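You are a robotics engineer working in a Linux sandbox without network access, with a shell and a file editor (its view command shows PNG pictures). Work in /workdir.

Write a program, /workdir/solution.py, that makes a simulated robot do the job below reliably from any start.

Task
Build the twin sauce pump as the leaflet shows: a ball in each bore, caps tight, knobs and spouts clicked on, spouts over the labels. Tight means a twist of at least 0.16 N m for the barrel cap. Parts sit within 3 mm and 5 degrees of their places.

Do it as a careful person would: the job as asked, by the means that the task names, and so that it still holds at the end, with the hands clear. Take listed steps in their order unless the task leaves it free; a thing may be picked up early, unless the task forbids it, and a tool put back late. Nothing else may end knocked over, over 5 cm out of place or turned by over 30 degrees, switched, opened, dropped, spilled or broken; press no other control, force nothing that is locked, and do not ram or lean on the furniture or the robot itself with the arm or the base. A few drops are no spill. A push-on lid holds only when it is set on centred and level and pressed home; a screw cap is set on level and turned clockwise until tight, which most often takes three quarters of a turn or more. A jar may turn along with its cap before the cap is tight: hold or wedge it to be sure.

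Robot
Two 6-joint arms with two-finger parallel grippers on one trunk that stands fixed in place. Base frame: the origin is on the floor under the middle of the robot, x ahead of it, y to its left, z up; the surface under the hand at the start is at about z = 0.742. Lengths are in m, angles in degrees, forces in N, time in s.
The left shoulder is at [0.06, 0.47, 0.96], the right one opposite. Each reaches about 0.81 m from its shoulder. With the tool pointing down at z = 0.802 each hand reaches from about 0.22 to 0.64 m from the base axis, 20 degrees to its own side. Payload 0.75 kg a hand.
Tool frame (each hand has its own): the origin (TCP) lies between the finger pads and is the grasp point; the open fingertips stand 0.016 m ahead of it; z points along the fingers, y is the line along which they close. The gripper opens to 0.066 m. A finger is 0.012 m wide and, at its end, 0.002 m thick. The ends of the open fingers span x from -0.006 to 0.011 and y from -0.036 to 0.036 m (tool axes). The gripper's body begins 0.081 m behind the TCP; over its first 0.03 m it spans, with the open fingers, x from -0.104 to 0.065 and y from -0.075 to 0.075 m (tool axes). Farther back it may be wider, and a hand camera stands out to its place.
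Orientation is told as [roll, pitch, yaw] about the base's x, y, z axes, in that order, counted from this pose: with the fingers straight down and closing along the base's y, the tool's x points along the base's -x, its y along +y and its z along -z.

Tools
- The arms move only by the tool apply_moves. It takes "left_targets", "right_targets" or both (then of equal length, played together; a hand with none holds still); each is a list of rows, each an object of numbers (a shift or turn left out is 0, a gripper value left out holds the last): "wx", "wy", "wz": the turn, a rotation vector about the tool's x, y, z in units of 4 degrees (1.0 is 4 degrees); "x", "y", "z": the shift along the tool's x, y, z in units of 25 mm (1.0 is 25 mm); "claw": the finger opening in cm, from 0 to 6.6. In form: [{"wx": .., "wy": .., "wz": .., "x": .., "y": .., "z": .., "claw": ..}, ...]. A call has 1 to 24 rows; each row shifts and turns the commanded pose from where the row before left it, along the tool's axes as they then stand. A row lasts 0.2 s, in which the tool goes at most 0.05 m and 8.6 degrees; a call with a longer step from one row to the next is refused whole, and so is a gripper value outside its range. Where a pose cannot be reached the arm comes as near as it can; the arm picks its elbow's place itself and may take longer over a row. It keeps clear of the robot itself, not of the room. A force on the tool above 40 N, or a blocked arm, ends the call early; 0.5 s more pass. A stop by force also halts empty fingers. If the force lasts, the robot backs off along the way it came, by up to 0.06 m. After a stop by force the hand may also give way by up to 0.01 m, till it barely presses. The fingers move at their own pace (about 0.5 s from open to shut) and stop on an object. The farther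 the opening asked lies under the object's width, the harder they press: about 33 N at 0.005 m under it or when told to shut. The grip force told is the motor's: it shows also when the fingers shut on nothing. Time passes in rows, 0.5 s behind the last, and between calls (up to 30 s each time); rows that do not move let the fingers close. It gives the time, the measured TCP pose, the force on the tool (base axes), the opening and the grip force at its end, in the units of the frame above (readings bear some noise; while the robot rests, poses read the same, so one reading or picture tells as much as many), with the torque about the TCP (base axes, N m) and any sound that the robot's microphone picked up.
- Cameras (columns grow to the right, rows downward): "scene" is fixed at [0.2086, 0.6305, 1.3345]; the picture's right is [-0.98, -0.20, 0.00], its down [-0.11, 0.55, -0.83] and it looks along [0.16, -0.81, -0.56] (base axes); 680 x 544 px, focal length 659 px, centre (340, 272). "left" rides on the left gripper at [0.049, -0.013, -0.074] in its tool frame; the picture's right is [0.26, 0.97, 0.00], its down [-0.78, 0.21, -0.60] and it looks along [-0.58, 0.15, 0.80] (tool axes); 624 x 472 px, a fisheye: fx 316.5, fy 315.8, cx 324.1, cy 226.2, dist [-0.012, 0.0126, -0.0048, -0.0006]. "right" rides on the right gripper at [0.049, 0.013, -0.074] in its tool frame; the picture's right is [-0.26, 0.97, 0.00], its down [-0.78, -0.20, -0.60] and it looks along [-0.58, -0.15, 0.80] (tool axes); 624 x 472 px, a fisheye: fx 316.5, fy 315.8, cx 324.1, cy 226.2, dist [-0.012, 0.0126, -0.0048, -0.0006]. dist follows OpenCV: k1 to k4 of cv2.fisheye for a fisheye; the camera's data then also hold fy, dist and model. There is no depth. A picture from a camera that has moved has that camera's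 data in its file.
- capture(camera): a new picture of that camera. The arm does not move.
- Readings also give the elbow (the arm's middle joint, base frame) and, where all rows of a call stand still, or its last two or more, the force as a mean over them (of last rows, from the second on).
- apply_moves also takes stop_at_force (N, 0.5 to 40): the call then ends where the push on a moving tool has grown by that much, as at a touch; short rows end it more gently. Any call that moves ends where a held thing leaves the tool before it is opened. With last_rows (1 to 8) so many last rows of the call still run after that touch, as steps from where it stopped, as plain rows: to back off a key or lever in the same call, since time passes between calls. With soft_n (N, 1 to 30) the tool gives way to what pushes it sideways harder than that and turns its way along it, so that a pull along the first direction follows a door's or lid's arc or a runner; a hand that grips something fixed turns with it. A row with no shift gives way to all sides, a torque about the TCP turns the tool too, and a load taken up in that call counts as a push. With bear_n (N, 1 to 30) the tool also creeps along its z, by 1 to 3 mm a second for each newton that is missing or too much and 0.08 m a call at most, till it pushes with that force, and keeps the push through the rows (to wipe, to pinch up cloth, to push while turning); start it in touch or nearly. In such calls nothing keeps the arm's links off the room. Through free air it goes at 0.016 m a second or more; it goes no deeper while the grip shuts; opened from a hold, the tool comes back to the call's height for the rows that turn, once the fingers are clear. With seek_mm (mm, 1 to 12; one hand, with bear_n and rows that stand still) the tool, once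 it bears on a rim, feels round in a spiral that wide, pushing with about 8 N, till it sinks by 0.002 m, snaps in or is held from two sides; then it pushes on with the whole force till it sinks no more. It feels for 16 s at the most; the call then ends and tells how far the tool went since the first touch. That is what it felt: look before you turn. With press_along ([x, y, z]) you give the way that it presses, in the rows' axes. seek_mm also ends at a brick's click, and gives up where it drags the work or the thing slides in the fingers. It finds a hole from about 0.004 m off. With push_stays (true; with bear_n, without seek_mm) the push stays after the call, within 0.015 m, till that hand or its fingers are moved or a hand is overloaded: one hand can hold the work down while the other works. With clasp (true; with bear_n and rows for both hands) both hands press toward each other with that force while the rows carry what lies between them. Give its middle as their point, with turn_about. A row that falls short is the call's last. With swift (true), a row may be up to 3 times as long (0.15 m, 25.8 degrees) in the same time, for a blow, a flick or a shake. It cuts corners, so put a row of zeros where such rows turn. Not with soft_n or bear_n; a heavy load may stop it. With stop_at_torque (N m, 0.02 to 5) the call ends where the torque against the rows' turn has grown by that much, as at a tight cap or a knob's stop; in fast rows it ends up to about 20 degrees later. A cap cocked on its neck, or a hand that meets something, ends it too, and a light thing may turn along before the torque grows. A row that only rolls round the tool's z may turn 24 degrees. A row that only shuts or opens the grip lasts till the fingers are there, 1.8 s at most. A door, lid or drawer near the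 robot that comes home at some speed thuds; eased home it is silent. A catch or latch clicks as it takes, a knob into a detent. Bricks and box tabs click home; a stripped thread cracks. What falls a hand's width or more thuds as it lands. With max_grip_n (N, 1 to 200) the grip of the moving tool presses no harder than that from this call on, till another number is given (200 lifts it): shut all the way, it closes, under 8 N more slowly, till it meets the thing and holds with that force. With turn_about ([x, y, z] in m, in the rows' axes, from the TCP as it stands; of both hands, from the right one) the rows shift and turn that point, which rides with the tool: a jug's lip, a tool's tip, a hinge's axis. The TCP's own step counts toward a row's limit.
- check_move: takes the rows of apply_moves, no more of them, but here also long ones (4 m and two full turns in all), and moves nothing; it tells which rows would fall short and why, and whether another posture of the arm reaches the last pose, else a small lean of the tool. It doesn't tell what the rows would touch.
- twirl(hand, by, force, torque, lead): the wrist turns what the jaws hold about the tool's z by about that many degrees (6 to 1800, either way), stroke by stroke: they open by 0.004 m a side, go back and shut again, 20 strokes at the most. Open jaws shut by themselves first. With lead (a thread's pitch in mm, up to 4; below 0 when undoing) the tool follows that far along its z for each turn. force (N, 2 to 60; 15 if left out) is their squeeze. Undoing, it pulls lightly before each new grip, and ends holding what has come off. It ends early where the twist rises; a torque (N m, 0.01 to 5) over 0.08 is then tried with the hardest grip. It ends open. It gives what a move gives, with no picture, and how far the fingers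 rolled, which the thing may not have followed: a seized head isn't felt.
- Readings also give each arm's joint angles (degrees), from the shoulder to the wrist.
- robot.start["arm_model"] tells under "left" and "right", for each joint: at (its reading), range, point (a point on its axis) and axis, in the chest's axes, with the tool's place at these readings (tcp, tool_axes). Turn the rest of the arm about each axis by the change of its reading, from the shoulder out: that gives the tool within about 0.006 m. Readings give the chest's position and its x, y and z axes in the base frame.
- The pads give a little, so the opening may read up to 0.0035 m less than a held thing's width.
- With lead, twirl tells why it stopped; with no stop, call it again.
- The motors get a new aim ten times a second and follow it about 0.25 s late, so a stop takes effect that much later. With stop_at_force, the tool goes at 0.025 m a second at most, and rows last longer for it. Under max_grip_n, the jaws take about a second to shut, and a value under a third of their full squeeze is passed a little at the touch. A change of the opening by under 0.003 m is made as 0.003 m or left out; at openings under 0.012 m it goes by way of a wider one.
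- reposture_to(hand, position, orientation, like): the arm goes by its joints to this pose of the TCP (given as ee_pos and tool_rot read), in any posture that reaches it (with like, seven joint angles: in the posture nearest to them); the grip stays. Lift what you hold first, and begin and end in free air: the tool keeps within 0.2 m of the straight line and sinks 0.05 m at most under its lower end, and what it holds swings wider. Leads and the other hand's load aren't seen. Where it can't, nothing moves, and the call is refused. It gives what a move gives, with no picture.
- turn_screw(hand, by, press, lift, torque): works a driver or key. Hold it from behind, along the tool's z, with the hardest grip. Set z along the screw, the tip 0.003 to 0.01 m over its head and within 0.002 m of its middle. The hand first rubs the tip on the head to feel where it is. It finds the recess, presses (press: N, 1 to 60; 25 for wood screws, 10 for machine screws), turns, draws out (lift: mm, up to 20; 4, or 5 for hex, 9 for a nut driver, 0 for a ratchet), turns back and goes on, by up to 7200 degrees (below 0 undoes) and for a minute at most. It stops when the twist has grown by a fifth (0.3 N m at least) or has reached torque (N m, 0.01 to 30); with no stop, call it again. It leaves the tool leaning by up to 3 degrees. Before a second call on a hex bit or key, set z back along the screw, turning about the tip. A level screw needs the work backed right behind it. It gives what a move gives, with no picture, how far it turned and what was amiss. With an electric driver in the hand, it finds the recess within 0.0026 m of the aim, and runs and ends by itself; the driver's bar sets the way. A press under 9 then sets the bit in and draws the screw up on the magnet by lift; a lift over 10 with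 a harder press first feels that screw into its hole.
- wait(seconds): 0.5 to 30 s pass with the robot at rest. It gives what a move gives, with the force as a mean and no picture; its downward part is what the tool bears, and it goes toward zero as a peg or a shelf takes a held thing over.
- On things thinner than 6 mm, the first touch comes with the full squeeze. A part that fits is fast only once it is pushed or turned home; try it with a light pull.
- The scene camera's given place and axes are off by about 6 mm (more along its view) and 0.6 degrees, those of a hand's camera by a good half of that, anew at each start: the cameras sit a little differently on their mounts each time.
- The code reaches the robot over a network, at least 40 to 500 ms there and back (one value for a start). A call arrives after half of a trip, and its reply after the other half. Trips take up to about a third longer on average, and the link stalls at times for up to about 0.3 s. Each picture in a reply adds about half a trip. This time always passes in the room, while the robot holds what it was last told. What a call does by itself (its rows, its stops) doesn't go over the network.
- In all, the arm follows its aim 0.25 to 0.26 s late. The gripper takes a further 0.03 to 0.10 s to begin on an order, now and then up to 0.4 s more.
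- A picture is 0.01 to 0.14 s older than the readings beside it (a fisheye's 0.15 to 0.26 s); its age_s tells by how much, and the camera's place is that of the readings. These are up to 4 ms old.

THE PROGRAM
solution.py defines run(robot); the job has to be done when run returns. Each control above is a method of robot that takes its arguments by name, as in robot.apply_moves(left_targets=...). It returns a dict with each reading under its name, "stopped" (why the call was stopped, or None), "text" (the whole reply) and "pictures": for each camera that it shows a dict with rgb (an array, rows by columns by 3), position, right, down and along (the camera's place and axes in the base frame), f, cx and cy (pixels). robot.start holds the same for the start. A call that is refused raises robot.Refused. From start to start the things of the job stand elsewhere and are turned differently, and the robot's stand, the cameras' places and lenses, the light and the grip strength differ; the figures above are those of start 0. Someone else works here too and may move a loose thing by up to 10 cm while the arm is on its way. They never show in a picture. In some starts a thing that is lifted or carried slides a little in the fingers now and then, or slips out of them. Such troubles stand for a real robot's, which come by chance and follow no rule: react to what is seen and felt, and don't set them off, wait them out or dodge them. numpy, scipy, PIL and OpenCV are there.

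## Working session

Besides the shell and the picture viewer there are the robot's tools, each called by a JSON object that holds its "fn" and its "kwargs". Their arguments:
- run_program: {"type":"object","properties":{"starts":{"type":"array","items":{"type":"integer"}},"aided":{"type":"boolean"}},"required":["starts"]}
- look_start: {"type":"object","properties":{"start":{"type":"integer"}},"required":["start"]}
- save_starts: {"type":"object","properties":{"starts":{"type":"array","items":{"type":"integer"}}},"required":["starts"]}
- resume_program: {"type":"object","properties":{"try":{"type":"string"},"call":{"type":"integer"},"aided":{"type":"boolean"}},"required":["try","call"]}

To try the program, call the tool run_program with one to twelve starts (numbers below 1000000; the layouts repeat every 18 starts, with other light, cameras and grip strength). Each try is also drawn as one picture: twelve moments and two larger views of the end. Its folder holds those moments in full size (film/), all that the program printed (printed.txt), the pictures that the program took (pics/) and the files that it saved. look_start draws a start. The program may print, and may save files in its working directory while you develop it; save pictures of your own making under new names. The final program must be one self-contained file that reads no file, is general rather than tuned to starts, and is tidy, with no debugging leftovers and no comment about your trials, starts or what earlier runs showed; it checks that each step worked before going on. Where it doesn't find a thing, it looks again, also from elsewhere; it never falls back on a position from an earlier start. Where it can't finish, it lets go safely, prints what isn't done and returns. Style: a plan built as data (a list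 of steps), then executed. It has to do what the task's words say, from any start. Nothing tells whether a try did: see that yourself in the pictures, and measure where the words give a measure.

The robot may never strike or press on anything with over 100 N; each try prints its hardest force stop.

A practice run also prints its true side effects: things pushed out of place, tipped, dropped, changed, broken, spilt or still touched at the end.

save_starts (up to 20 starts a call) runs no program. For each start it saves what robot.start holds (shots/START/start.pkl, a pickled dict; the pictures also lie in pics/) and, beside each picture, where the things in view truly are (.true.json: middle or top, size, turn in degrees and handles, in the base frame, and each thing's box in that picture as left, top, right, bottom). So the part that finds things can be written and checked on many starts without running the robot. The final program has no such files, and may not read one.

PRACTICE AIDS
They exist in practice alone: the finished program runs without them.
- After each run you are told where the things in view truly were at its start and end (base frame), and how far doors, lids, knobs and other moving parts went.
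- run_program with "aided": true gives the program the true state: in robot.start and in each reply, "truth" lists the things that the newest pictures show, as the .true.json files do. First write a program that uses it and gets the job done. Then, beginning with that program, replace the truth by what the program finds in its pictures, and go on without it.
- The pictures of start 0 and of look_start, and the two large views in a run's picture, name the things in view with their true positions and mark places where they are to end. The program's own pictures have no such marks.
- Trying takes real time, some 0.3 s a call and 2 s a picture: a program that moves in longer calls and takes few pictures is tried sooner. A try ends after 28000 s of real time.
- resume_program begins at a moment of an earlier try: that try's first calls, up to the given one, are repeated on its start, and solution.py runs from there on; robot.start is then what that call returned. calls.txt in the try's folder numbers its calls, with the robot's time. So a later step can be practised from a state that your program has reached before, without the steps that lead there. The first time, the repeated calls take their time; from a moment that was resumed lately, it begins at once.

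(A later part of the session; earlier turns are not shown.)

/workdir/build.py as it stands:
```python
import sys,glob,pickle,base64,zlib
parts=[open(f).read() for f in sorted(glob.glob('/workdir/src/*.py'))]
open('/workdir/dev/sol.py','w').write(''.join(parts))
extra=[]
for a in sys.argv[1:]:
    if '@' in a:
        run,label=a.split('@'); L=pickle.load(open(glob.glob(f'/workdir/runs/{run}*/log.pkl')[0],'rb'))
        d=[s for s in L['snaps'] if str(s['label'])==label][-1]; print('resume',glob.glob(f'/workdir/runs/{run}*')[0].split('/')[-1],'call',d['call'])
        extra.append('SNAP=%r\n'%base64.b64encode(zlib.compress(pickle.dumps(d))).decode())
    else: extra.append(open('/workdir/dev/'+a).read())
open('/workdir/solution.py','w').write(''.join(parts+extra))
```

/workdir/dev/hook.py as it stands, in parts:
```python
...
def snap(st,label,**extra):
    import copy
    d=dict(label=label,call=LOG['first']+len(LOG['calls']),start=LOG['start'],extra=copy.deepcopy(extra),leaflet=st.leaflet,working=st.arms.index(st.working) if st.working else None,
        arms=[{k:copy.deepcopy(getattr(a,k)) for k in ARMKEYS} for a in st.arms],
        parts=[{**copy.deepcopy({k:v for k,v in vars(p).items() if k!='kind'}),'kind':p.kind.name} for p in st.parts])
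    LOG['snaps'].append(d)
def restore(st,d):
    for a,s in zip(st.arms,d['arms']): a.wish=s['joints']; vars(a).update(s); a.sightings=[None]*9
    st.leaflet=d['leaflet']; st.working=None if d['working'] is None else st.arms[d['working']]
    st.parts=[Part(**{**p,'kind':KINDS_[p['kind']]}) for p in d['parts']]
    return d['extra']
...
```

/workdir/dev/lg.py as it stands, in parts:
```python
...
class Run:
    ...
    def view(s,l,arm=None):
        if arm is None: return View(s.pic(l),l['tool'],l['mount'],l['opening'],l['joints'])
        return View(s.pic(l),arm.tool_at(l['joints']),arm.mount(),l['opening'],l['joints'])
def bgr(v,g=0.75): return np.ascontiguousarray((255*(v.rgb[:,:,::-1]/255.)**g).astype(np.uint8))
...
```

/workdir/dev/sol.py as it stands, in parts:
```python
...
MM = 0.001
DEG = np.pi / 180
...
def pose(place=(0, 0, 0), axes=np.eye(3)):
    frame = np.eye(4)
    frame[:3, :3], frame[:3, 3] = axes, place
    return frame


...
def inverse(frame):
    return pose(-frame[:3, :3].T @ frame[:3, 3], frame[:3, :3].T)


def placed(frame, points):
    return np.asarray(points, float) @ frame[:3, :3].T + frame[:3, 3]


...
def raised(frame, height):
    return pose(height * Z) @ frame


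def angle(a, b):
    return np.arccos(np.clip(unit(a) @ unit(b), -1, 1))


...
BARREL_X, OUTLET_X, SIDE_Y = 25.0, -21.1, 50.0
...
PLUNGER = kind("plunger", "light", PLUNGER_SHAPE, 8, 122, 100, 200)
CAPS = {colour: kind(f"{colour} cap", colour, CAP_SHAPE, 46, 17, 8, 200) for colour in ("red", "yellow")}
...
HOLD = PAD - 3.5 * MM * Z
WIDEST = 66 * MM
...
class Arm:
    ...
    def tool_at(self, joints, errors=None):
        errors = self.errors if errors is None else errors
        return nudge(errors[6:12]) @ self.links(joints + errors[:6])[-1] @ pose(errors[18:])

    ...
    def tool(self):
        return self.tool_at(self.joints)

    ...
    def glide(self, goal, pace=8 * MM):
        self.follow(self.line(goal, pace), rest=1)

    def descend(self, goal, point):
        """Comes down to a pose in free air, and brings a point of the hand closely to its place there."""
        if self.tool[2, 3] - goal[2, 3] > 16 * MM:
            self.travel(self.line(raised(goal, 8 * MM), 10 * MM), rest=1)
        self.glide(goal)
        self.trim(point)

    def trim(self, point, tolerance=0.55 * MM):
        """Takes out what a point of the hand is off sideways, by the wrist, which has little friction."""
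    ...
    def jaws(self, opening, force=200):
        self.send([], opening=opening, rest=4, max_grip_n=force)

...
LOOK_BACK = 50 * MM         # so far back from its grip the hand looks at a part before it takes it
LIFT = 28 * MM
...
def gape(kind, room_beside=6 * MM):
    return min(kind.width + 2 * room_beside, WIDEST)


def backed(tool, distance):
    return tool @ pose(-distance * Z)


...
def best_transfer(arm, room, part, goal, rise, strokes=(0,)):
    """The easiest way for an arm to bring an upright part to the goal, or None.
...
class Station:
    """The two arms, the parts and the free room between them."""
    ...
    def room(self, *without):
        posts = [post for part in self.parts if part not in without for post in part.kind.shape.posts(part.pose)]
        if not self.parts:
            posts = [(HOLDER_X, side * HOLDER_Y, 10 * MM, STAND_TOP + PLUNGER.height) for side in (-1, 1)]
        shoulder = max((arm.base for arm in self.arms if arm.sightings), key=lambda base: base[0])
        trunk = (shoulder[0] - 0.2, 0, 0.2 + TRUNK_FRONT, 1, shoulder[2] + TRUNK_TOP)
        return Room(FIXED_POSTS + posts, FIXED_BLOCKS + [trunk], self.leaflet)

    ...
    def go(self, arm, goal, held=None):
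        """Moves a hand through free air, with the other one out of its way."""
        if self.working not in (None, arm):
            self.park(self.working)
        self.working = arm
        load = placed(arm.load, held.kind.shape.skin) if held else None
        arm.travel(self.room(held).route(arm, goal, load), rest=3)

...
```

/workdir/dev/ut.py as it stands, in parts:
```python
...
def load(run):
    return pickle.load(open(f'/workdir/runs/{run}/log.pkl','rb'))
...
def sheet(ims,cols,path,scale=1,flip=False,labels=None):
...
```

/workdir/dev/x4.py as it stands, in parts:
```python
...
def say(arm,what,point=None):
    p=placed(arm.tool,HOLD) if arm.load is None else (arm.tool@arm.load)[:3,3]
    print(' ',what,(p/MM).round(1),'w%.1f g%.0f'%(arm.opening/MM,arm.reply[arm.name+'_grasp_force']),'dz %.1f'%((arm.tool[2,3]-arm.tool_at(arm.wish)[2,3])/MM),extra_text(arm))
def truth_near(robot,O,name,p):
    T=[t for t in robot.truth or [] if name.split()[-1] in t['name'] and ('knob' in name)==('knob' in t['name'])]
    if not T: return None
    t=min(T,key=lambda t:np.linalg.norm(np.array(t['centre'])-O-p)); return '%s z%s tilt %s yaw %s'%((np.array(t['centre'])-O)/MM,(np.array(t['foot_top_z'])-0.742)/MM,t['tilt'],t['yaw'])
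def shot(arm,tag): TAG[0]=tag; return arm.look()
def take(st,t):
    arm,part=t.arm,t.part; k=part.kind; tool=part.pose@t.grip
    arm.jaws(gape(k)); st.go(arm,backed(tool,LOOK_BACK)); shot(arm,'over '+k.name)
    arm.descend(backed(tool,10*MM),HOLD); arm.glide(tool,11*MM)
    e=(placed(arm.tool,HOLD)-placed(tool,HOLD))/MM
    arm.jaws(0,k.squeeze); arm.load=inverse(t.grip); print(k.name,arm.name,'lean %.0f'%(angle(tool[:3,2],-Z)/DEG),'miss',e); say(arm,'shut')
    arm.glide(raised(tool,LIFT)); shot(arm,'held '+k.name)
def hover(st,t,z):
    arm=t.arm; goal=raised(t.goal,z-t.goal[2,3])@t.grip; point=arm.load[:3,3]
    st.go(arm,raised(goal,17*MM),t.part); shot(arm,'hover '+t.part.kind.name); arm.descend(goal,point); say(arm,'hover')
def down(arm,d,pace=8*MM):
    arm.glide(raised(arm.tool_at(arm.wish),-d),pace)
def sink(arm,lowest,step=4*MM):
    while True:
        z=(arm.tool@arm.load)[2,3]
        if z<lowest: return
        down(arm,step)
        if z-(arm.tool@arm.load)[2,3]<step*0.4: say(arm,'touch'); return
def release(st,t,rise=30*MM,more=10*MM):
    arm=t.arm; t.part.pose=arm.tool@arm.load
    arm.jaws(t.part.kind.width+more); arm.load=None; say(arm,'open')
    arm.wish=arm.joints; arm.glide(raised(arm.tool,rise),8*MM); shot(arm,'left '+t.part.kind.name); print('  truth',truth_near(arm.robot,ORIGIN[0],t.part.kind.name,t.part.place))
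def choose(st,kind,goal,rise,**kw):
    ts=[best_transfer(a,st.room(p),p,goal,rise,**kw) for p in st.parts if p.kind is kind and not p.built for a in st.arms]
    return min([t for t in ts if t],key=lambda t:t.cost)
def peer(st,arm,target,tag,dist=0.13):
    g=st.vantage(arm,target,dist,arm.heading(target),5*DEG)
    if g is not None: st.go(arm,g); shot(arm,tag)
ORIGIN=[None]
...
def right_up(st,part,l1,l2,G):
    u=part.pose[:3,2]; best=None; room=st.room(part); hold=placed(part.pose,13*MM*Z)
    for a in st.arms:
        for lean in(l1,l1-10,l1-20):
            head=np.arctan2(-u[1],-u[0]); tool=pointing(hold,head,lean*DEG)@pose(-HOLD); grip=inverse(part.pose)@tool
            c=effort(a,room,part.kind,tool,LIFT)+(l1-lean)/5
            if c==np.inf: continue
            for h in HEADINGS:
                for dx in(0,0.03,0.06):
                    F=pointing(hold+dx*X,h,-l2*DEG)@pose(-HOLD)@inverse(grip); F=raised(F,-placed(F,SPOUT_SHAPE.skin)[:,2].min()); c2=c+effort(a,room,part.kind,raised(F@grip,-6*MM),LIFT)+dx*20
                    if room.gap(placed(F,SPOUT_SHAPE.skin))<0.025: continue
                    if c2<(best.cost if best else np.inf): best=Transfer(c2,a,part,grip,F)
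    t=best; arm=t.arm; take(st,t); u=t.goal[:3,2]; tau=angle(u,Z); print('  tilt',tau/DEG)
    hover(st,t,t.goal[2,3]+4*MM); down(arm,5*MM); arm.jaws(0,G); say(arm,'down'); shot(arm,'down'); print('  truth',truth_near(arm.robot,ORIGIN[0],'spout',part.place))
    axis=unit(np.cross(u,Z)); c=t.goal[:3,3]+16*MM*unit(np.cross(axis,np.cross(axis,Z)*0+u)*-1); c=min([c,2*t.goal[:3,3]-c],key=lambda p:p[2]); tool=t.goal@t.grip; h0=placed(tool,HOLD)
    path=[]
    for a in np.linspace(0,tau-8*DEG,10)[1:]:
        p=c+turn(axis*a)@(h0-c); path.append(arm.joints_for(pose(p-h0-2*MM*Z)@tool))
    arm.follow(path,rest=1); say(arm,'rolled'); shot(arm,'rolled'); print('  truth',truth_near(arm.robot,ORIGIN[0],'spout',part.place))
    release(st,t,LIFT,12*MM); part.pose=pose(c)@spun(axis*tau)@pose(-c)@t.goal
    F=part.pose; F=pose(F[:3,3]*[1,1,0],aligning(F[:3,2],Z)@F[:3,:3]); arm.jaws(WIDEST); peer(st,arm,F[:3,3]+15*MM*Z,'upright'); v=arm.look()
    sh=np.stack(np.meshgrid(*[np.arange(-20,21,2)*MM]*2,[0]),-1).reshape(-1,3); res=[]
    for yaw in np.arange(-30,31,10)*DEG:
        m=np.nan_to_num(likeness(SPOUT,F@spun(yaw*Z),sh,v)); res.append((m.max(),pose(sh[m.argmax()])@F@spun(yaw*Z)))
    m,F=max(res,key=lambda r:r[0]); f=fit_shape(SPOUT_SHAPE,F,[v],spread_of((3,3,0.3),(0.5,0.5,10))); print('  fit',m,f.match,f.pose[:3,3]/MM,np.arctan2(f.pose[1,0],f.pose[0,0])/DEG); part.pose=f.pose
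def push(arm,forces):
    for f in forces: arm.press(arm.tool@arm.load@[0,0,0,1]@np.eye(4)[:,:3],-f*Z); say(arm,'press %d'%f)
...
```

{"fn": "resume_program", "kwargs": {"try": "018_start0", "call": 159, "aided": true}}

```text
start 0: the program crashed; ended at 352 s after 40 calls; force stops 0; side effects: none; picture: runs/019_start0/film.png
truly, at the start (base frame, m): valve ball middle [0.321, 0.178, 0.749], turned -19.0 degrees; valve ball middle [0.617, -0.178, 0.749], turned 89.0 degrees; plunger middle [0.57, 0.155, 0.815], turned 90.0 degrees; return spring middle [0.398, 0.113, 0.76], turned 58.0 degrees; portion collar middle [0.298, -0.031, 0.748], turned 19.0 degrees; valve ball middle [0.508, 0.088, 0.749], turned 154.0 degrees; valve ball middle [0.343, -0.026, 0.749], turned 22.0 degrees; plunger middle [0.57, -0.335, 0.815], turned 90.0 degrees; return spring middle [0.609, -0.267, 0.76], turned 130.0 degrees; portion collar middle [0.47, -0.239, 0.748], turned 120.0 degrees; barrel cap middle [0.561, -0.053, 0.75], turned 80.0 degrees; plunger knob middle [0.338, -0.14, 0.754], turned -64.0 degrees; spout middle [0.339, 0.094, 0.754], turned -85.0 degrees; barrel cap middle [0.415, -0.348, 0.75], turned -5.0 degrees; plunger knob middle [0.348, -0.232, 0.754], turned 13.0 degrees; spout middle [0.293, -0.215, 0.754], turned 5.0 degrees
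truly, at the end (base frame, m): plunger middle [0.57, 0.155, 0.815], turned 90.0 degrees; return spring middle [0.398, 0.113, 0.76], turned 58.0 degrees; portion collar middle [0.298, -0.031, 0.748], turned 19.0 degrees; plunger middle [0.57, -0.335, 0.815], turned 90.0 degrees; return spring middle [0.609, -0.267, 0.76], turned 130.0 degrees; portion collar middle [0.47, -0.239, 0.748], turned 120.0 degrees; barrel cap middle [0.561, -0.053, 0.75], turned 80.0 degrees; plunger knob middle [0.338, -0.14, 0.754], turned -64.0 degrees; spout middle [0.319, 0.112, 0.754], turned 100.0 degrees; barrel cap middle [0.415, -0.348, 0.75], turned -5.0 degrees; plunger knob middle [0.348, -0.232, 0.754], turned 13.0 degrees; spout middle [0.293, -0.215, 0.754], turned 5.0 degrees; twin pump body middle [0.45, -0.09, 0.785], turned -90.0 degrees; twin sauce pump leaflet middle [0.739, -0.09, 0.875], turned -90.0 degrees
spout right lean 40 miss [ 0.05 -2.23 -1.91]
  shut [-129.4  196.2   22.6] w30.7 g33 dz -1.9 
  tilt 53.66580701889815
  hover [-127.4  177.5   19.4] w30.6 g33 dz 2.6 
  down [-127.3  179.1   15.9] w31.4 g5 dz 4.2 
  truth [-142.  193.   29.] z[ 0. 58.] tilt 53 yaw -78.0
  rolled [-125.6  163.8   10.3] w31.0 g4 dz 5.1 
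  truth [-140.  173.   28.] z[-2. 58.] tilt 25 yaw -74.0
  open [-126.5  172.9   17. ] w43.9 g0 dz 4.0 
  truth [-145.  181.   21.] z[ 0. 43.] tilt 0 yaw -126.0
  fit 0.5544783384394375 0.6448598130841121 [-132.64  172.51    0.14] 17.243695460955188
spout right lean 18 miss [-1.56 -0.74 -2.19]
  shut [-132.9  172.6   -2.5] w28.7 g33 dz -2.7 
Traceback (most recent call last):
  File "solution.py", line 1070, in run
    try: work(robot)
         ~~~~^^^^^^^
  File "solution.py", line 1148, in work
    for y,a in((50,(40,36,4)),(-50,(30,36,2))): spout(st,y,*a); snap(st,'spout%d'%y,**ex)
                                                ~~~~~^^^^^^^^^
  File "solution.py", line 1144, in spout
    right_up(st,p,*a); snap(st,'up%d'%y,O=ORIGIN[0]); t=min([t for t in[best_transfer(a,st.room(p),p,goal,25*MM) for a in st.arms] if t],key=lambda t:t.cost); take(st,t); hover(st,t,52*MM); sink(t.arm,20*MM,3*MM)
                                                                                                                                                               ~~~~^^^^^^
  File "solution.py", line 1090, in take
    arm.glide(raised(tool,LIFT)); shot(arm,'held '+k.name)
    ~~~~~~~~~^^^^^^^^^^^^^^^^^^^
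  File "solution.py", line 700, in glide
    self.follow(self.line(goal, pace), rest=1)
    ~~~~~~~~~~~^^^^^^^^^^^^^^^^^^^^^^^^^^^^^^^
  File "solution.py", line 659, in follow
    raise Trouble(f"the {self.name} arm was stopped")
<run_path>.Trouble: the right arm was stopped
```

```bash
cd /workdir/dev && cat > t30.py <<'E'
from lg import *
import sys
R=Run(sys.argv[1]); ims=[];lab=[]
for l in R.looks:
    v=R.view(l); ims.append(bgr(v)); lab.append(l['tag'])
a,b=(int(x) for x in sys.argv[2:4]) if len(sys.argv)>2 else (0,99)
ut.sheet(ims[a:b],3,'/workdir/tmp/a.png',0.8,True,lab[a:b])
print(lab)
E
python3 t30.py 019; tail -3 ../runs/019_start0/calls.txt; python3 - <<'E'
import sys; sys.path.insert(0,'/workdir/dev')
from lg import *
R=Run('019')
for c in R.calls[-3:]: print(c[0],c[2]['text'][-600:],'\n')
E
```

```text
['over spout', 'held spout', 'hover spout', 'down', 'rolled', 'left spout', 'left spout', 'over spout']
197 348.5 s apply_moves
198 350.3 s apply_moves
199 352.4 s apply_moves
apply_moves 06
left_grasp_force: 0.1
left_joint angles: [12.1, -28.8, 0.0, 123.7, 1.9, 82.7, 11.8]
left_elbow: [-0.03, 0.4891, 1.252]
right_ee_pos: [0.3181, 0.0779, 0.7609]
right_tool_rot: [0.1, -16.3, 53.1]
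right_ft_force: [-8.4, -17.9, 8.7]
right_wrist_torque: [0.08, -0.11, -0.06]
right_grip_width: 0.044
right_grasp_force: 0.3
right_joint angles: [66.0, 55.3, 0.0, 60.4, -4.7, 48.6, 15.4]
right_elbow: [0.1741, -0.2139, 1.082]
right joints allow a turn about the tool's z of: [160.0, -190.0]
chest position: [0.0, -0.0001, 0.9598]
chest axes: [[1.0, 0.0, 0.0001], [0.0, 1.0, 0.0001], [-0.0001, -0.0001, 1.0]] 

apply_moves left_joint angles: [12.1, -28.8, 0.0, 123.7, 1.9, 82.7, 11.8]
left_elbow: [-0.03, 0.4891, 1.252]
right_ee_pos: [0.3197, 0.0785, 0.7604]
right_tool_rot: [0.0, -16.6, 52.9]
right_ft_force: [-5.6, -14.5, 6.0]
right_mean force: [-6.14, -14.61, 6.29]
right_wrist_torque: [0.19, -0.18, 0.06]
right_grip_width: 0.0287
right_grasp_force: 33.0
right_joint angles: [65.9, 55.4, 0.0, 60.2, -4.9, 48.4, 15.6]
right_elbow: [0.175, -0.214, 1.081]
right joints allow a turn about the tool's z of: [160.0, -190.0]
chest position: [0.0001, -0.0, 0.9598]
chest axes: [[1.0, 0.0, 0.0], [0.0, 1.0, 0.0], [0.0, 0.0, 1.0]] 

apply_moves 
left_elbow: [-0.03, 0.4891, 1.252]
right_ee_pos: [0.3179, 0.0777, 0.7823]
right_tool_rot: [-0.1, -16.0, 53.3]
right_ft_force: [-1.5, -4.0, 0.0]
right_wrist_torque: [0.32, -0.07, 0.01]
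right_grip_width: 0.0
right_grasp_force: 25.3
right_joint angles: [65.9, 53.2, 0.0, 59.9, -4.5, 51.4, 14.9]
right_elbow: [0.173, -0.218, 1.092]
right joints allow a turn about the tool's z of: [160.0, -190.0]
chest position: [0.0001, -0.0, 0.9598]
chest axes: [[1.0, 0.0, 0.0], [0.0, 1.0, 0.0], [0.0, 0.0, 1.0]]
stopped in row 5 (right hand): the held thing left the tool; the commanded pose is now the measured one 
```

View /workdir/tmp/a.png

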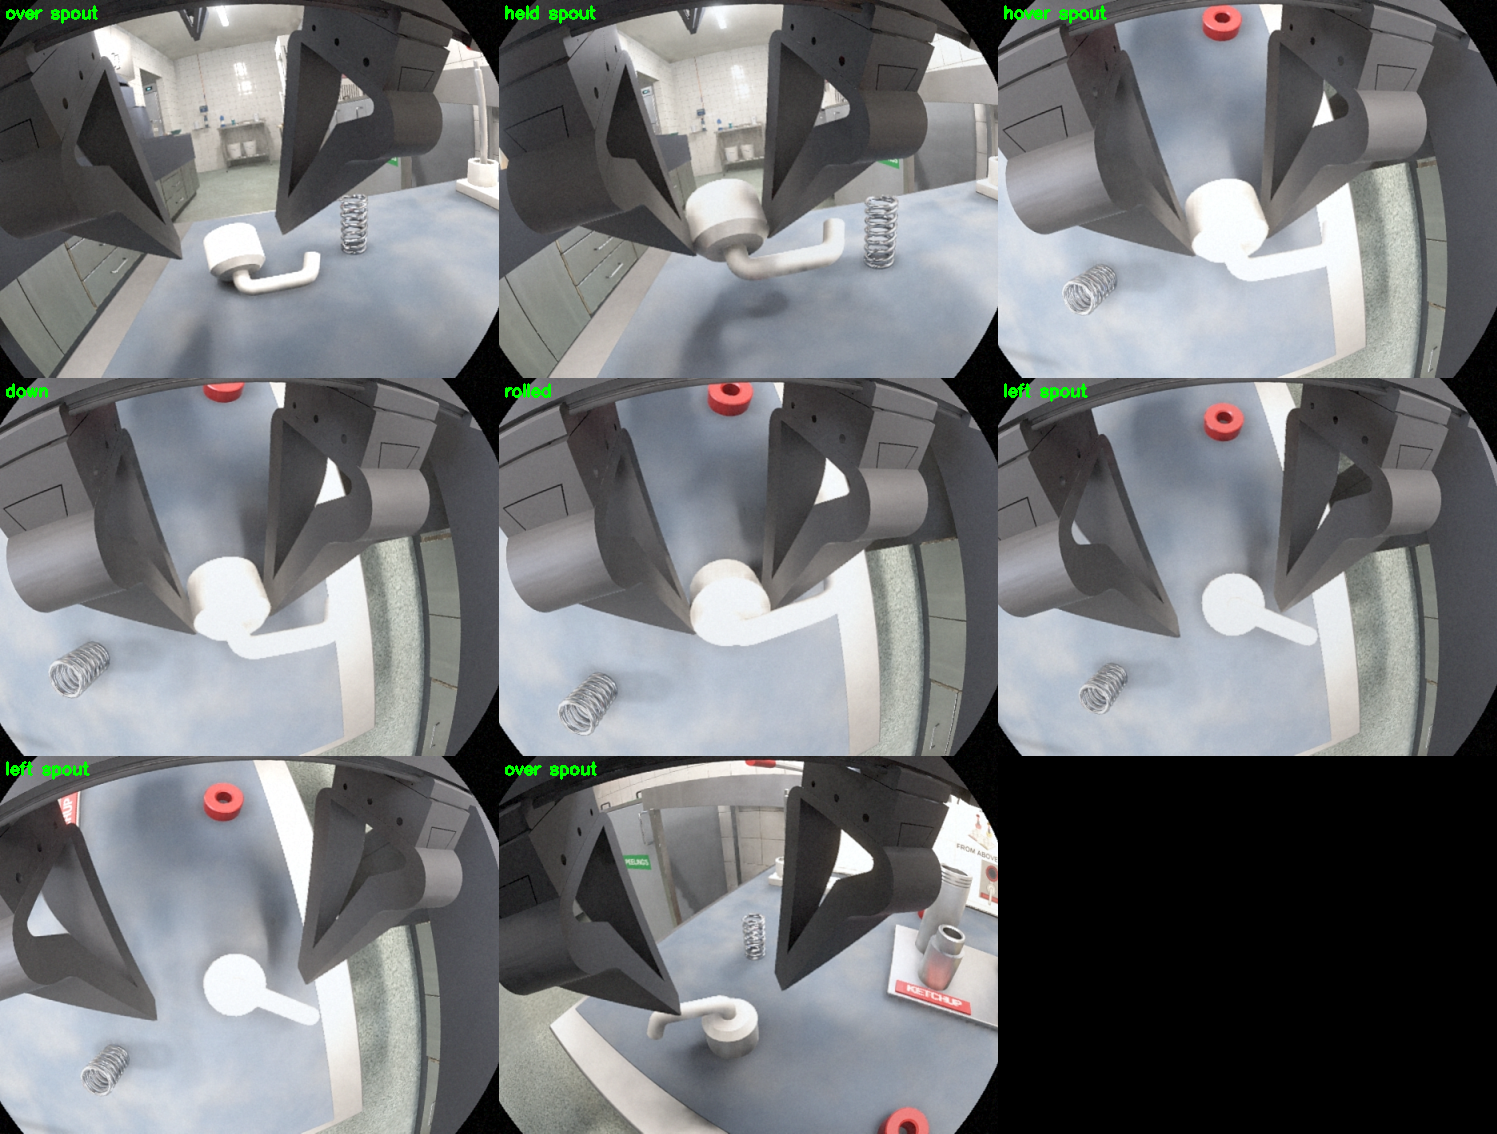

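```bash
cd /workdir && sed -i 's/for yaw in np.arange(-30,31,10)\*DEG:/for yaw in np.arange(0,360,10)*DEG:/' dev/x4.py && python3 build.py hook.py x4.py 018_start0@balls
```

```text
resume 018_start0 call 159
```

{"fn": "resume_program", "kwargs": {"try": "018_start0", "call": 159, "aided": true}}

```text
start 0: the program ran to its end; ended at 484 s after 124 calls; force stops 0; side effects: none; picture: runs/020_start0/film.png
truly, at the start (base frame, m): valve ball middle [0.321, 0.178, 0.749], turned -19.0 degrees; valve ball middle [0.617, -0.178, 0.749], turned 89.0 degrees; plunger middle [0.57, 0.155, 0.815], turned 90.0 degrees; return spring middle [0.398, 0.113, 0.76], turned 58.0 degrees; portion collar middle [0.298, -0.031, 0.748], turned 19.0 degrees; valve ball middle [0.508, 0.088, 0.749], turned 154.0 degrees; valve ball middle [0.343, -0.026, 0.749], turned 22.0 degrees; plunger middle [0.57, -0.335, 0.815], turned 90.0 degrees; return spring middle [0.609, -0.267, 0.76], turned 130.0 degrees; portion collar middle [0.47, -0.239, 0.748], turned 120.0 degrees; barrel cap middle [0.561, -0.053, 0.75], turned 80.0 degrees; plunger knob middle [0.338, -0.14, 0.754], turned -64.0 degrees; spout middle [0.339, 0.094, 0.754], turned -85.0 degrees; barrel cap middle [0.415, -0.348, 0.75], turned -5.0 degrees; plunger knob middle [0.348, -0.232, 0.754], turned 13.0 degrees; spout middle [0.293, -0.215, 0.754], turned 5.0 degrees
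truly, at the end (base frame, m): valve ball middle [0.429, -0.14, 0.761], turned 75.0 degrees; plunger middle [0.57, 0.155, 0.815], turned 90.0 degrees; return spring middle [0.398, 0.113, 0.76], turned 58.0 degrees; portion collar middle [0.298, -0.031, 0.748], turned 19.0 degrees; plunger middle [0.57, -0.335, 0.815], turned 90.0 degrees; return spring middle [0.609, -0.267, 0.76], turned 130.0 degrees; portion collar middle [0.47, -0.239, 0.748], turned 120.0 degrees; barrel cap middle [0.561, -0.053, 0.75], turned 80.0 degrees; plunger knob middle [0.336, -0.14, 0.754], turned -66.0 degrees; spout middle [0.414, -0.041, 0.802], turned -88.0 degrees; barrel cap middle [0.415, -0.348, 0.75], turned -5.0 degrees; plunger knob middle [0.348, -0.232, 0.754], turned 13.0 degrees; spout middle [0.367, -0.213, 0.754], turned -179.0 degrees; twin pump body middle [0.45, -0.09, 0.785], turned -90.0 degrees; twin sauce pump leaflet middle [0.739, -0.09, 0.875], turned -90.0 degrees; juice beaker middle [0.415, -0.458, 0.778], turned 90.0 degrees
ht lean 40 miss [-1.94 -3.36 -2.76]
  shut [-131.1  195.3   21.8] w30.6 g33 dz -2.6 
  tilt 53.66580701889815
  hover [-127.6  177.5   19.4] w30.6 g33 dz 2.7 
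  down [-127.8  177.4   14.1] w31.3 g6 dz 2.4 
  truth [-143.  190.   27.] z[-2. 56.] tilt 54 yaw -75.0
  rolled [-126.2  163.4   10.2] w31.0 g4 dz 5.0 
  truth [-140.  171.   27.] z[-2. 57.] tilt 22 yaw -75.0
  open [-126.7  172.7   17.3] w43.9 g0 dz 4.4 
  truth [-144.  180.   21.] z[ 0. 43.] tilt 0 yaw -117.0
  fit 0.7453851995378049 0.8189655172413793 [-130.9   173.44    0.24] -27.20640874757423
spout left lean 18 miss [-0.44  1.43 -0.19]
  shut [-130.4  174.2    0.2] w30.6 g34 dz 0.0 
  hover [-22.1  50.   47.7] w30.6 g33 dz -4.3 
  touch [-21.6  49.9  42.9] w30.6 g33 dz -0.1 
  press 4 [-21.6  49.9  39.8] w30.6 g33 dz -3.2 
  press 8 [-21.5  50.   39.3] w30.6 g34 dz -3.7 
  press 12 [-22.1  50.4  38. ] w30.5 g33 dz -5.0 heard: snap
  press 16 [-22.5  50.5  37.5] w30.4 g33 dz -5.5 
  press 20 [-22.8  50.   36.3] w30.5 g33 dz -6.7 
  press 24 [-23.7  49.9  35.6] w30.4 g34 dz -7.4 
  press 28 [-25.8  50.5  31.9] w30.4 g34 dz -11.2 
  press 0 [-25.7  50.7  32. ] w30.4 g33 dz -11.1 
  open [-23.   51.6  41.4] w42.2 g0 dz -10.6 
  truth [-36.  49.  60.] z[38. 81.] tilt 0 yaw -88.0
spout right lean 10 miss [ 0.08 -0.04  0.7 ]
  shut [-170.4 -143.7   24.7] w30.8 g33 dz 0.2 
  tilt 82.83069121035872
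  hover [-147.  -142.    21.7] w30.7 g33 dz 2.0 
  down [-146.6 -142.4   16.5] w31.4 g4 dz 1.7 
  truth [-167. -157.   20.] z[-2. 42.] tilt 83 yaw 45.0
  rolled [-124.2 -142.3   14.3] w31.1 g2 dz 2.9 
  truth [-145. -157.   22.] z[-4. 47.] tilt 82 yaw 60.0
  open [-136.6 -142.5   16. ] w44.2 g0 dz 2.9 
  truth [-161. -160.   12.] z[-16.  41.] tilt 129 yaw 170.0
  fit 0.4313211462087028 0.3418803418803419 [-148.37 -144.86    0.03] -15.104714573404767
spout right lean 0 miss [-0.01 -0.19 -0.33]
  shut [-148.6 -145.2   -0.6] w29.6 g33 dz -0.6 
  hover [-20.9 -50.2  52.1] w29.6 g34 dz 0.1 
  touch [-20.7 -50.1  46.8] w29.6 g33 dz 3.8 
  press 4 [-20.8 -50.1  46.8] w29.6 g33 dz 3.8 
  press 8 [-20.8 -50.1  47. ] w29.6 g33 dz 4.0 
  press 12 [-20.8 -50.1  47. ] w29.6 g33 dz 4.0 
  press 16 [-20.9 -50.1  47. ] w29.6 g33 dz 4.0 
  press 20 [-21.4 -49.9  46. ] w29.5 g33 dz 3.0 
  press 24 [-21.3 -49.9  45.7] w29.5 g33 dz 2.7 
  press 28 [-21.4 -49.8  45.5] w29.4 g33 dz 2.5 
  press 0 [-21.9 -49.3  45.6] w29.4 g33 dz 2.5 
  open [-22.2 -49.1  54.5] w42.4 g0 dz 2.5 
  truth [-36.  49.  60.] z[38. 81.] tilt 0 yaw -88.0
```

```bash
cd /workdir && cat > dev/x5.py <<'E'

object.__setattr__(PLUNGER,'grip',78*MM)
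def plunger(st,y):
    goal=pose(np.array([BARREL_X,y,25])*MM); t=choose(st,PLUNGER,goal,80*MM); arm=t.arm
    take(st,t); hover(st,t,90*MM); shot(arm,'above'); sink(arm,15*MM,4*MM); shot(arm,'sunk'); print('  truth',truth_near(arm.robot,ORIGIN[0],'plunger',goal[:3,3]))
    push(arm,(3,6,9,12,15,0)); sink(arm,15*MM,4*MM); release(st,t,55*MM); t.part.built=True
    arm.jaws(WIDEST); peer(st,arm,np.array([BARREL_X,y,110])*MM,'peer'); print('  truth',truth_near(arm.robot,ORIGIN[0],'plunger',goal[:3,3]))
def work(robot):
    st=Station(robot); ex=restore(st,robot.snap); ORIGIN[0]=ex['O']
    for y in (50,-50): plunger(st,y); snap(st,'plunger%d'%y,**ex)
E
python3 build.py hook.py x4.py x5.py 020_start0@spout50
```

```text
resume 020_start0 call 227
```

{"fn": "resume_program", "kwargs": {"try": "020_start0", "call": 227, "aided": true}}

```text
start 0: the program crashed; ended at 448 s after 36 calls; force stops 0; side effects: none; picture: runs/021_start0/film.png
truly, at the start (base frame, m): valve ball middle [0.321, 0.178, 0.749], turned -19.0 degrees; valve ball middle [0.617, -0.178, 0.749], turned 89.0 degrees; plunger middle [0.57, 0.155, 0.815], turned 90.0 degrees; return spring middle [0.398, 0.113, 0.76], turned 58.0 degrees; portion collar middle [0.298, -0.031, 0.748], turned 19.0 degrees; valve ball middle [0.508, 0.088, 0.749], turned 154.0 degrees; valve ball middle [0.343, -0.026, 0.749], turned 22.0 degrees; plunger middle [0.57, -0.335, 0.815], turned 90.0 degrees; return spring middle [0.609, -0.267, 0.76], turned 130.0 degrees; portion collar middle [0.47, -0.239, 0.748], turned 120.0 degrees; barrel cap middle [0.561, -0.053, 0.75], turned 80.0 degrees; plunger knob middle [0.338, -0.14, 0.754], turned -64.0 degrees; spout middle [0.339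, 0.094, 0.754], turned -85.0 degrees; barrel cap middle [0.415, -0.348, 0.75], turned -5.0 degrees; plunger knob middle [0.348, -0.232, 0.754], turned 13.0 degrees; spout middle [0.293, -0.215, 0.754], turned 5.0 degrees
truly, at the end (base frame, m): valve ball middle [0.429, -0.14, 0.761], turned 75.0 degrees; plunger middle [0.57, 0.155, 0.815], turned 90.0 degrees; return spring middle [0.398, 0.113, 0.76], turned 58.0 degrees; portion collar middle [0.298, -0.031, 0.748], turned 19.0 degrees; plunger middle [0.475, -0.04, 0.833], turned 118.0 degrees; return spring middle [0.609, -0.267, 0.76], turned 130.0 degrees; portion collar middle [0.47, -0.239, 0.748], turned 120.0 degrees; barrel cap middle [0.561, -0.053, 0.75], turned 80.0 degrees; plunger knob middle [0.338, -0.14, 0.754], turned -64.0 degrees; spout middle [0.414, -0.041, 0.802], turned -88.0 degrees; barrel cap middle [0.415, -0.348, 0.75], turned -5.0 degrees; plunger knob middle [0.348, -0.232, 0.754], turned 13.0 degrees; spout middle [0.293, -0.215, 0.754], turned 5.0 degrees; twin pump body middle [0.45, -0.09, 0.785], turned -90.0 degrees; twin sauce pump leaflet middle [0.739, -0.09, 0.875], turned -90.0 degrees; juice beaker middle [0.495, -0.458, 0.778], turned 90.0 degrees
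plunger right lean 18 miss [-1.51 -0.71 -0.93]
  shut [ 119.  -245.1   11.2] w7.7 g32 dz -0.8 
  hover [25.3 49.7 87.2] w7.7 g33 dz -2.8 
  touch [25.5 49.7 83.1] w7.7 g34 dz 1.1 
  truth [ 27.  50. 145.] z[ 84. 206.] tilt 0 yaw 120.0
  press 3 [21.6 46.1 73.6] w7.7 g33 dz -8.4 
  press 6 [17.  42.  62.9] w7.7 g33 dz -19.2 
  press 9 [16.1 41.3 61. ] w7.7 g33 dz -21.1 
  press 12 [15.9 41.1 60.1] w7.7 g33 dz -22.0 
  press 15 [14.  39.1 53.2] w7.7 g32 dz -29.0 
  press 0 [13.9 39.5 52.9] w7.7 g33 dz -29.4 
  touch [20.3 45.  55.7] w7.7 g33 dz -22.4 
  open [ 23.4  47.1 136.3] w17.8 g0 dz -19.7 
  truth [25. 50. 91.] z[ 30. 152.] tilt 0 yaw 118.0
Traceback (most recent call last):
  File "solution.py", line 1070, in run
    try: work(robot)
         ~~~~^^^^^^^
  File "solution.py", line 1158, in work
    for y in (50,-50): plunger(st,y); snap(st,'plunger%d'%y,**ex)
                       ~~~~~~~^^^^^^
  File "solution.py", line 1155, in plunger
    arm.jaws(WIDEST); peer(st,arm,np.array([BARREL_X,y,110])*MM,'peer'); print('  truth',truth_near(arm.robot,ORIGIN[0],'plunger',goal[:3,3]))
                      ~~~~^^^^^^^^^^^^^^^^^^^^^^^^^^^^^^^^^^^^^^^^^^^^^
  File "solution.py", line 1111, in peer
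    if g is not None: st.go(arm,g); shot(arm,tag)
                      ~~~~~^^^^^^^
  File "solution.py", line 951, in go
    arm.travel(self.room(held).route(arm, goal, load), rest=3)
               ~~~~~~~~~~~~~~~~~~~~~^^^^^^^^^^^^^^^^^
  File "solution.py", line 803, in route
    raise Trouble(f"the {arm.name} arm has no free way")
<run_path>.Trouble: the right arm has no free way
```

```bash
cd /workdir/dev && python3 t30.py 021
```

```text
['over plunger', 'held plunger', 'hover plunger', 'above', 'sunk', 'left plunger']
```

View /workdir/tmp/a.png

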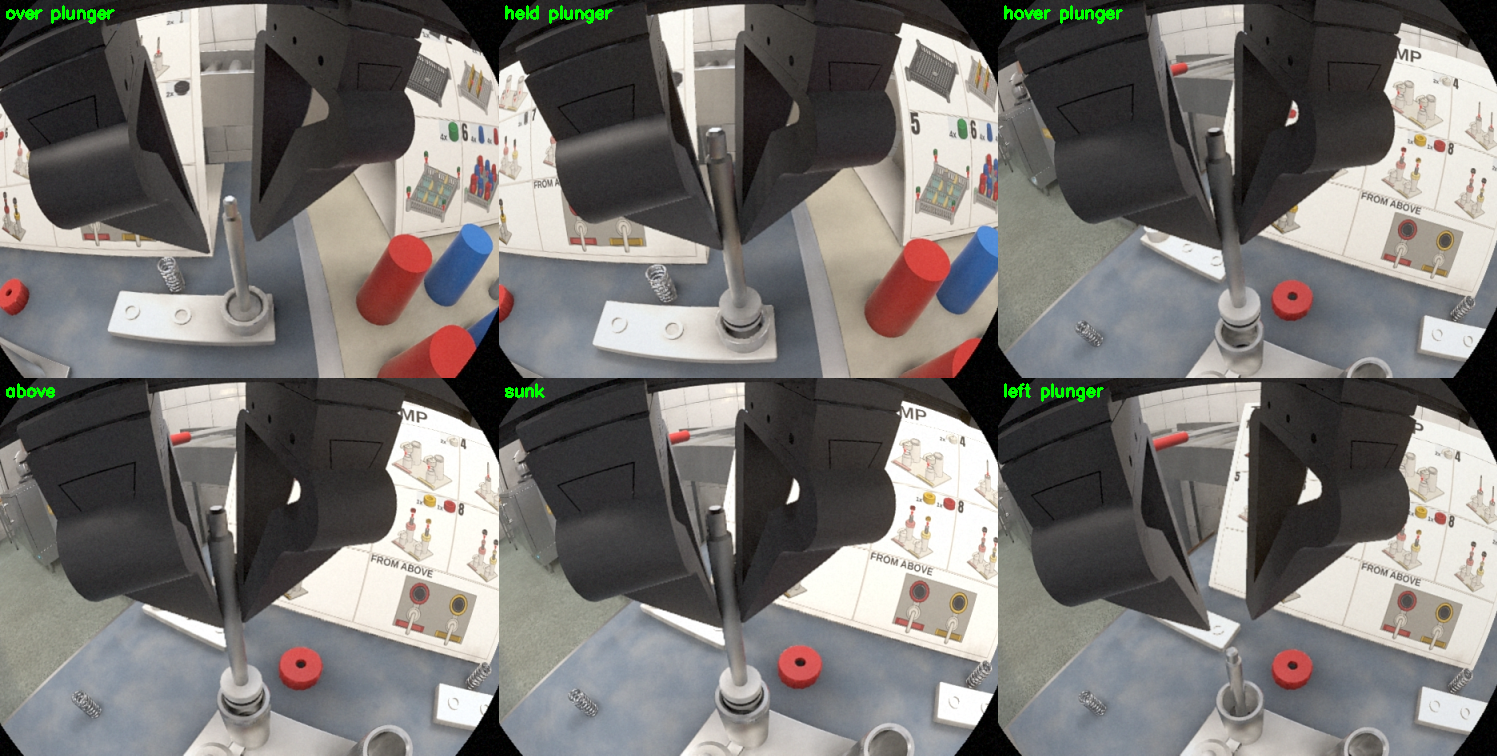

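```bash
cd /workdir && cat > dev/x5.py <<'E'

object.__setattr__(PLUNGER,'grip',78*MM)
def take(st,t):
    arm,part=t.arm,t.part; k=part.kind; tool=part.pose@t.grip
    arm.jaws(gape(k)); st.go(arm,backed(tool,LOOK_BACK)); shot(arm,'over '+k.name)
    arm.descend(backed(tool,10*MM),HOLD); arm.glide(tool,11*MM)
    e=(placed(arm.tool,HOLD)-placed(tool,HOLD))/MM
    arm.jaws(0,k.squeeze); L=inverse(arm.tool)@part.pose; L=pose(-placed(L,k.grip*Z)[1]*Y)@L; arm.load=L; t.grip=inverse(L); print(k.name,arm.name,'lean %.0f'%(angle(tool[:3,2],-Z)/DEG),'miss',e); say(arm,'shut')
    arm.glide(raised(tool,LIFT)); shot(arm,'held '+k.name)
def lag(arm): return arm.tool[2,3]-arm.tool_at(arm.wish)[2,3]
def sink(arm,lowest,step=6*MM,limit=5*MM):
    while (arm.tool_at(arm.wish)@arm.load)[2,3]>lowest+0.1*MM:
        down(arm,min(step,(arm.tool_at(arm.wish)@arm.load)[2,3]-lowest)); say(arm,'sink')
        if lag(arm)>limit: return False
    return True
def plunger(st,y):
    goal=pose(np.array([BARREL_X,y,30])*MM); t=choose(st,PLUNGER,goal,80*MM); arm=t.arm
    take(st,t); hover(st,t,90*MM); shot(arm,'above'); sink(arm,32*MM,10*MM)
    release(st,t,55*MM); t.part.built=True; t.part.pose=goal
    arm.jaws(WIDEST); peer(st,arm,np.array([BARREL_X,y,130])*MM,'peer'); print('  truth',truth_near(arm.robot,ORIGIN[0],'plunger',goal[:3,3]))
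def cap(st,y):
    kind=CAPS['red' if y>0 else 'yellow']; goal=pose(np.array([BARREL_X,y,78])*MM)
    rods=[p for p in st.parts if p.kind is PLUNGER and p.built and abs(p.pose[1,3]-y*MM)<0.01]
    ts=[best_transfer(a,st.room(p,*rods),p,goal,95*MM,(35*DEG,-35*DEG)) for p in st.parts if p.kind is kind for a in st.arms]; t=min([t for t in ts if t],key=lambda t:t.cost); arm=t.arm
    take(st,t); hover(st,t,156*MM); shot(arm,'above'); sink(arm,120*MM); shot(arm,'through'); sink(arm,92*MM,14*MM); arm.trim(arm.load[:3,3]); sink(arm,60*MM,3*MM); shot(arm,'on'); print('  truth',truth_near(arm.robot,ORIGIN[0],'cap',goal[:3,3]))
    t.part.pose=arm.tool@arm.load; t.part.built=True
def work(robot):
    st=Station(robot); ex=restore(st,robot.snap); ORIGIN[0]=ex['O']
    for y in (50,-50): plunger(st,y); snap(st,'plunger%d'%y,**ex)
    cap(st,50); snap(st,'capon',**ex)
E
python3 build.py hook.py x4.py x5.py 020_start0@spout50
```

```text
resume 020_start0 call 227
```

{"fn": "resume_program", "kwargs": {"try": "020_start0", "call": 227, "aided": true}}

```text
start 0: the program crashed; ended at 437 s after 30 calls; force stops 0; side effects: none; picture: runs/022_start0/film.png
truly, at the start (base frame, m): valve ball middle [0.321, 0.178, 0.749], turned -19.0 degrees; valve ball middle [0.617, -0.178, 0.749], turned 89.0 degrees; plunger middle [0.57, 0.155, 0.815], turned 90.0 degrees; return spring middle [0.398, 0.113, 0.76], turned 58.0 degrees; portion collar middle [0.298, -0.031, 0.748], turned 19.0 degrees; valve ball middle [0.508, 0.088, 0.749], turned 154.0 degrees; valve ball middle [0.343, -0.026, 0.749], turned 22.0 degrees; plunger middle [0.57, -0.335, 0.815], turned 90.0 degrees; return spring middle [0.609, -0.267, 0.76], turned 130.0 degrees; portion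 collar middle [0.47, -0.239, 0.748], turned 120.0 degrees; barrel cap middle [0.561, -0.053, 0.75], turned 80.0 degrees; plunger knob middle [0.338, -0.14, 0.754], turned -64.0 degrees; spout middle [0.339, 0.094, 0.754], turned -85.0 degrees; barrel cap middle [0.415, -0.348, 0.75], turned -5.0 degrees; plunger knob middle [0.348, -0.232, 0.754], turned 13.0 degrees; spout middle [0.293, -0.215, 0.754], turned 5.0 degrees
truly, at the end (base frame, m): valve ball middle [0.429, -0.14, 0.761], turned 75.0 degrees; plunger middle [0.57, 0.155, 0.815], turned 90.0 degrees; return spring middle [0.398, 0.113, 0.76], turned 58.0 degrees; portion collar middle [0.298, -0.031, 0.748], turned 19.0 degrees; plunger middle [0.475, -0.04, 0.833], turned 120.0 degrees; return spring middle [0.609, -0.267, 0.76], turned 130.0 degrees; portion collar middle [0.47, -0.239, 0.748], turned 120.0 degrees; barrel cap middle [0.561, -0.053, 0.75], turned 80.0 degrees; plunger knob middle [0.338, -0.14, 0.754], turned -64.0 degrees; spout middle [0.414, -0.041, 0.802], turned -88.0 degrees; barrel cap middle [0.415, -0.348, 0.75], turned -5.0 degrees; plunger knob middle [0.348, -0.232, 0.754], turned 13.0 degrees; spout middle [0.293, -0.215, 0.754], turned 5.0 degrees; twin pump body middle [0.45, -0.09, 0.785], turned -90.0 degrees; twin sauce pump leaflet middle [0.739, -0.09, 0.875], turned -90.0 degrees; juice beaker middle [0.495, -0.458, 0.778], turned 90.0 degrees
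plunger right lean 18 miss [-0.59  0.1  -0.81]
  shut [ 120.  -244.9   12. ] w7.7 g33 dz -0.8 
  hover [25.4 50.3 86.5] w7.7 g34 dz -3.5 
  sink [24.7 49.7 80.8] w7.7 g34 dz 0.8 
  sink [24.7 49.6 69. ] w7.7 g33 dz -1.0 
  sink [24.1 49.3 59.8] w7.7 g33 dz -0.2 
  sink [24.5 49.6 49.8] w7.7 g33 dz -0.2 
  sink [24.6 49.6 39.9] w7.7 g33 dz -0.1 
  sink [24.6 49.6 32.7] w7.7 g33 dz 0.7 
  open [ 24.6  49.3 109.4] w17.8 g0 dz 0.2 
  truth [25. 50. 91.] z[ 30. 152.] tilt 0 yaw 120.0
  truth [25. 50. 91.] z[ 30. 152.] tilt 0 yaw 120.0
Traceback (most recent call last):
  File "solution.py", line 1070, in run
    try: work(robot)
         ~~~~^^^^^^^
  File "solution.py", line 1177, in work
    for y in (50,-50): plunger(st,y); snap(st,'plunger%d'%y,**ex)
                       ~~~~~~~^^^^^^
  File "solution.py", line 1165, in plunger
    goal=pose(np.array([BARREL_X,y,30])*MM); t=choose(st,PLUNGER,goal,80*MM); arm=t.arm
                                               ~~~~~~^^^^^^^^^^^^^^^^^^^^^^^
  File "solution.py", line 1108, in choose
    return min([t for t in ts if t],key=lambda t:t.cost)
ValueError: min() iterable argument is empty
```

```bash
cd /workdir && python3 - <<'E'
s=open('dev/x5.py').read()
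s=s.replace("t=choose(st,PLUNGER,goal,80*MM); arm=t.arm","p=[p for p in st.parts if p.kind is PLUNGER and p.pose[1,3]*y>0][0]; t=min([t for t in [best_transfer(a,st.room(p),p,goal,75*MM) for a in st.arms] if t],key=lambda t:t.cost); arm=t.arm")
open('dev/x5.py','w').write(s)
E
python3 build.py hook.py x4.py x5.py 020_start0@spout50
```

```text
resume 020_start0 call 227
```

{"fn": "resume_program", "kwargs": {"try": "020_start0", "call": 227, "aided": true}}

```text
start 0: the program crashed; ended at 484 s after 66 calls; force stops 0; side effects: none; picture: runs/023_start0/film.png
truly, at the start (base frame, m): valve ball middle [0.321, 0.178, 0.749], turned -19.0 degrees; valve ball middle [0.617, -0.178, 0.749], turned 89.0 degrees; plunger middle [0.57, 0.155, 0.815], turned 90.0 degrees; return spring middle [0.398, 0.113, 0.76], turned 58.0 degrees; portion collar middle [0.298, -0.031, 0.748], turned 19.0 degrees; valve ball middle [0.508, 0.088, 0.749], turned 154.0 degrees; valve ball middle [0.343, -0.026, 0.749], turned 22.0 degrees; plunger middle [0.57, -0.335, 0.815], turned 90.0 degrees; return spring middle [0.609, -0.267, 0.76], turned 130.0 degrees; portion collar middle [0.47, -0.239, 0.748], turned 120.0 degrees; barrel cap middle [0.561, -0.053, 0.75], turned 80.0 degrees; plunger knob middle [0.338, -0.14, 0.754], turned -64.0 degrees; spout middle [0.339, 0.094, 0.754], turned -85.0 degrees; barrel cap middle [0.415, -0.348, 0.75], turned -5.0 degrees; plunger knob middle [0.348, -0.232, 0.754], turned 13.0 degrees; spout middle [0.293, -0.215, 0.754], turned 5.0 degrees
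truly, at the end (base frame, m): valve ball middle [0.429, -0.14, 0.761], turned 75.0 degrees; plunger middle [0.475, -0.04, 0.833], turned 81.0 degrees; return spring middle [0.398, 0.113, 0.76], turned 58.0 degrees; portion collar middle [0.298, -0.031, 0.748], turned 19.0 degrees; plunger middle [0.475, -0.14, 0.833], turned 105.0 degrees; return spring middle [0.609, -0.267, 0.76], turned 130.0 degrees; portion collar middle [0.47, -0.239, 0.748], turned 120.0 degrees; barrel cap middle [0.561, -0.053, 0.75], turned 80.0 degrees; plunger knob middle [0.338, -0.14, 0.754], turned -64.0 degrees; spout middle [0.414, -0.041, 0.802], turned -88.0 degrees; barrel cap middle [0.415, -0.348, 0.75], turned -5.0 degrees; plunger knob middle [0.348, -0.232, 0.754], turned 13.0 degrees; spout middle [0.293, -0.215, 0.754], turned 5.0 degrees; twin pump body middle [0.45, -0.09, 0.785], turned -90.0 degrees; twin sauce pump leaflet middle [0.739, -0.09, 0.875], turned -90.0 degrees; juice beaker middle [0.495, -0.458, 0.778], turned 90.0 degrees
plunger left lean 26 miss [-0.9  -0.62 -0.08]
  shut [119.5 244.1  12. ] w7.7 g32 dz -0.1 
  hover [25.  49.4 83.1] w7.7 g33 dz -6.9 
  sink [24.6 50.4 71.7] w7.7 g33 dz -8.3 
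  sink [24.8 50.2 62.7] w7.7 g32 dz -7.3 
  sink [24.4 50.  57. ] w7.7 g33 dz -3.0 
  sink [25.5 49.8 53.2] w7.7 g33 dz 3.1 
  sink [26.3 48.5 47.6] w7.7 g33 dz 7.5 
  open [ 25.5  49.9 124.4] w17.8 g0 dz 6.4 
  truth [25. 50. 91.] z[ 30. 152.] tilt 0 yaw 81.0
  truth [25. 50. 91.] z[ 30. 152.] tilt 0 yaw 81.0
plunger right lean 0 miss [ 0.64 -0.2   0.74]
  shut [ 120.  -245.1   12. ] w7.7 g33 dz -0.0 
  hover [ 24.9 -50.3  91.2] w7.7 g33 dz 1.2 
  sink [ 25.4 -49.5  83.2] w7.7 g33 dz 3.2 
  sink [ 25.8 -49.4  71.8] w7.7 g33 dz 1.8 
  sink [ 25.8 -49.4  61.5] w7.7 g33 dz 1.5 
  sink [ 25.9 -49.2  52.2] w7.7 g33 dz 2.2 
  sink [ 25.8 -49.3  42. ] w7.7 g34 dz 1.9 
  sink [ 25.9 -48.9  34.7] w7.7 g33 dz 2.6 
  open [ 27.  -49.4 111.4] w17.8 g0 dz 1.4 
  truth [ 25. -50.  91.] z[ 30. 152.] tilt 0 yaw 105.0
  truth [ 25. -50.  91.] z[ 30. 152.] tilt 0 yaw 105.0
Traceback (most recent call last):
  File "solution.py", line 1070, in run
    try: work(robot)
         ~~~~^^^^^^^
  File "solution.py", line 1178, in work
    cap(st,50); snap(st,'capon',**ex)
    ~~~^^^^^^^
  File "solution.py", line 1172, in cap
    ts=[best_transfer(a,st.room(p,*rods),p,goal,95*MM,(35*DEG,-35*DEG)) for p in st.parts if p.kind is kind for a in st.arms]; t=min([t for t in ts if t],key=lambda t:t.cost); arm=t.arm
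                                                                                                                                 ~~~^^^^^^^^^^^^^^^^^^^^^^^^^^^^^^^^^^^^^^^^^^
ValueError: min() iterable argument is empty
```

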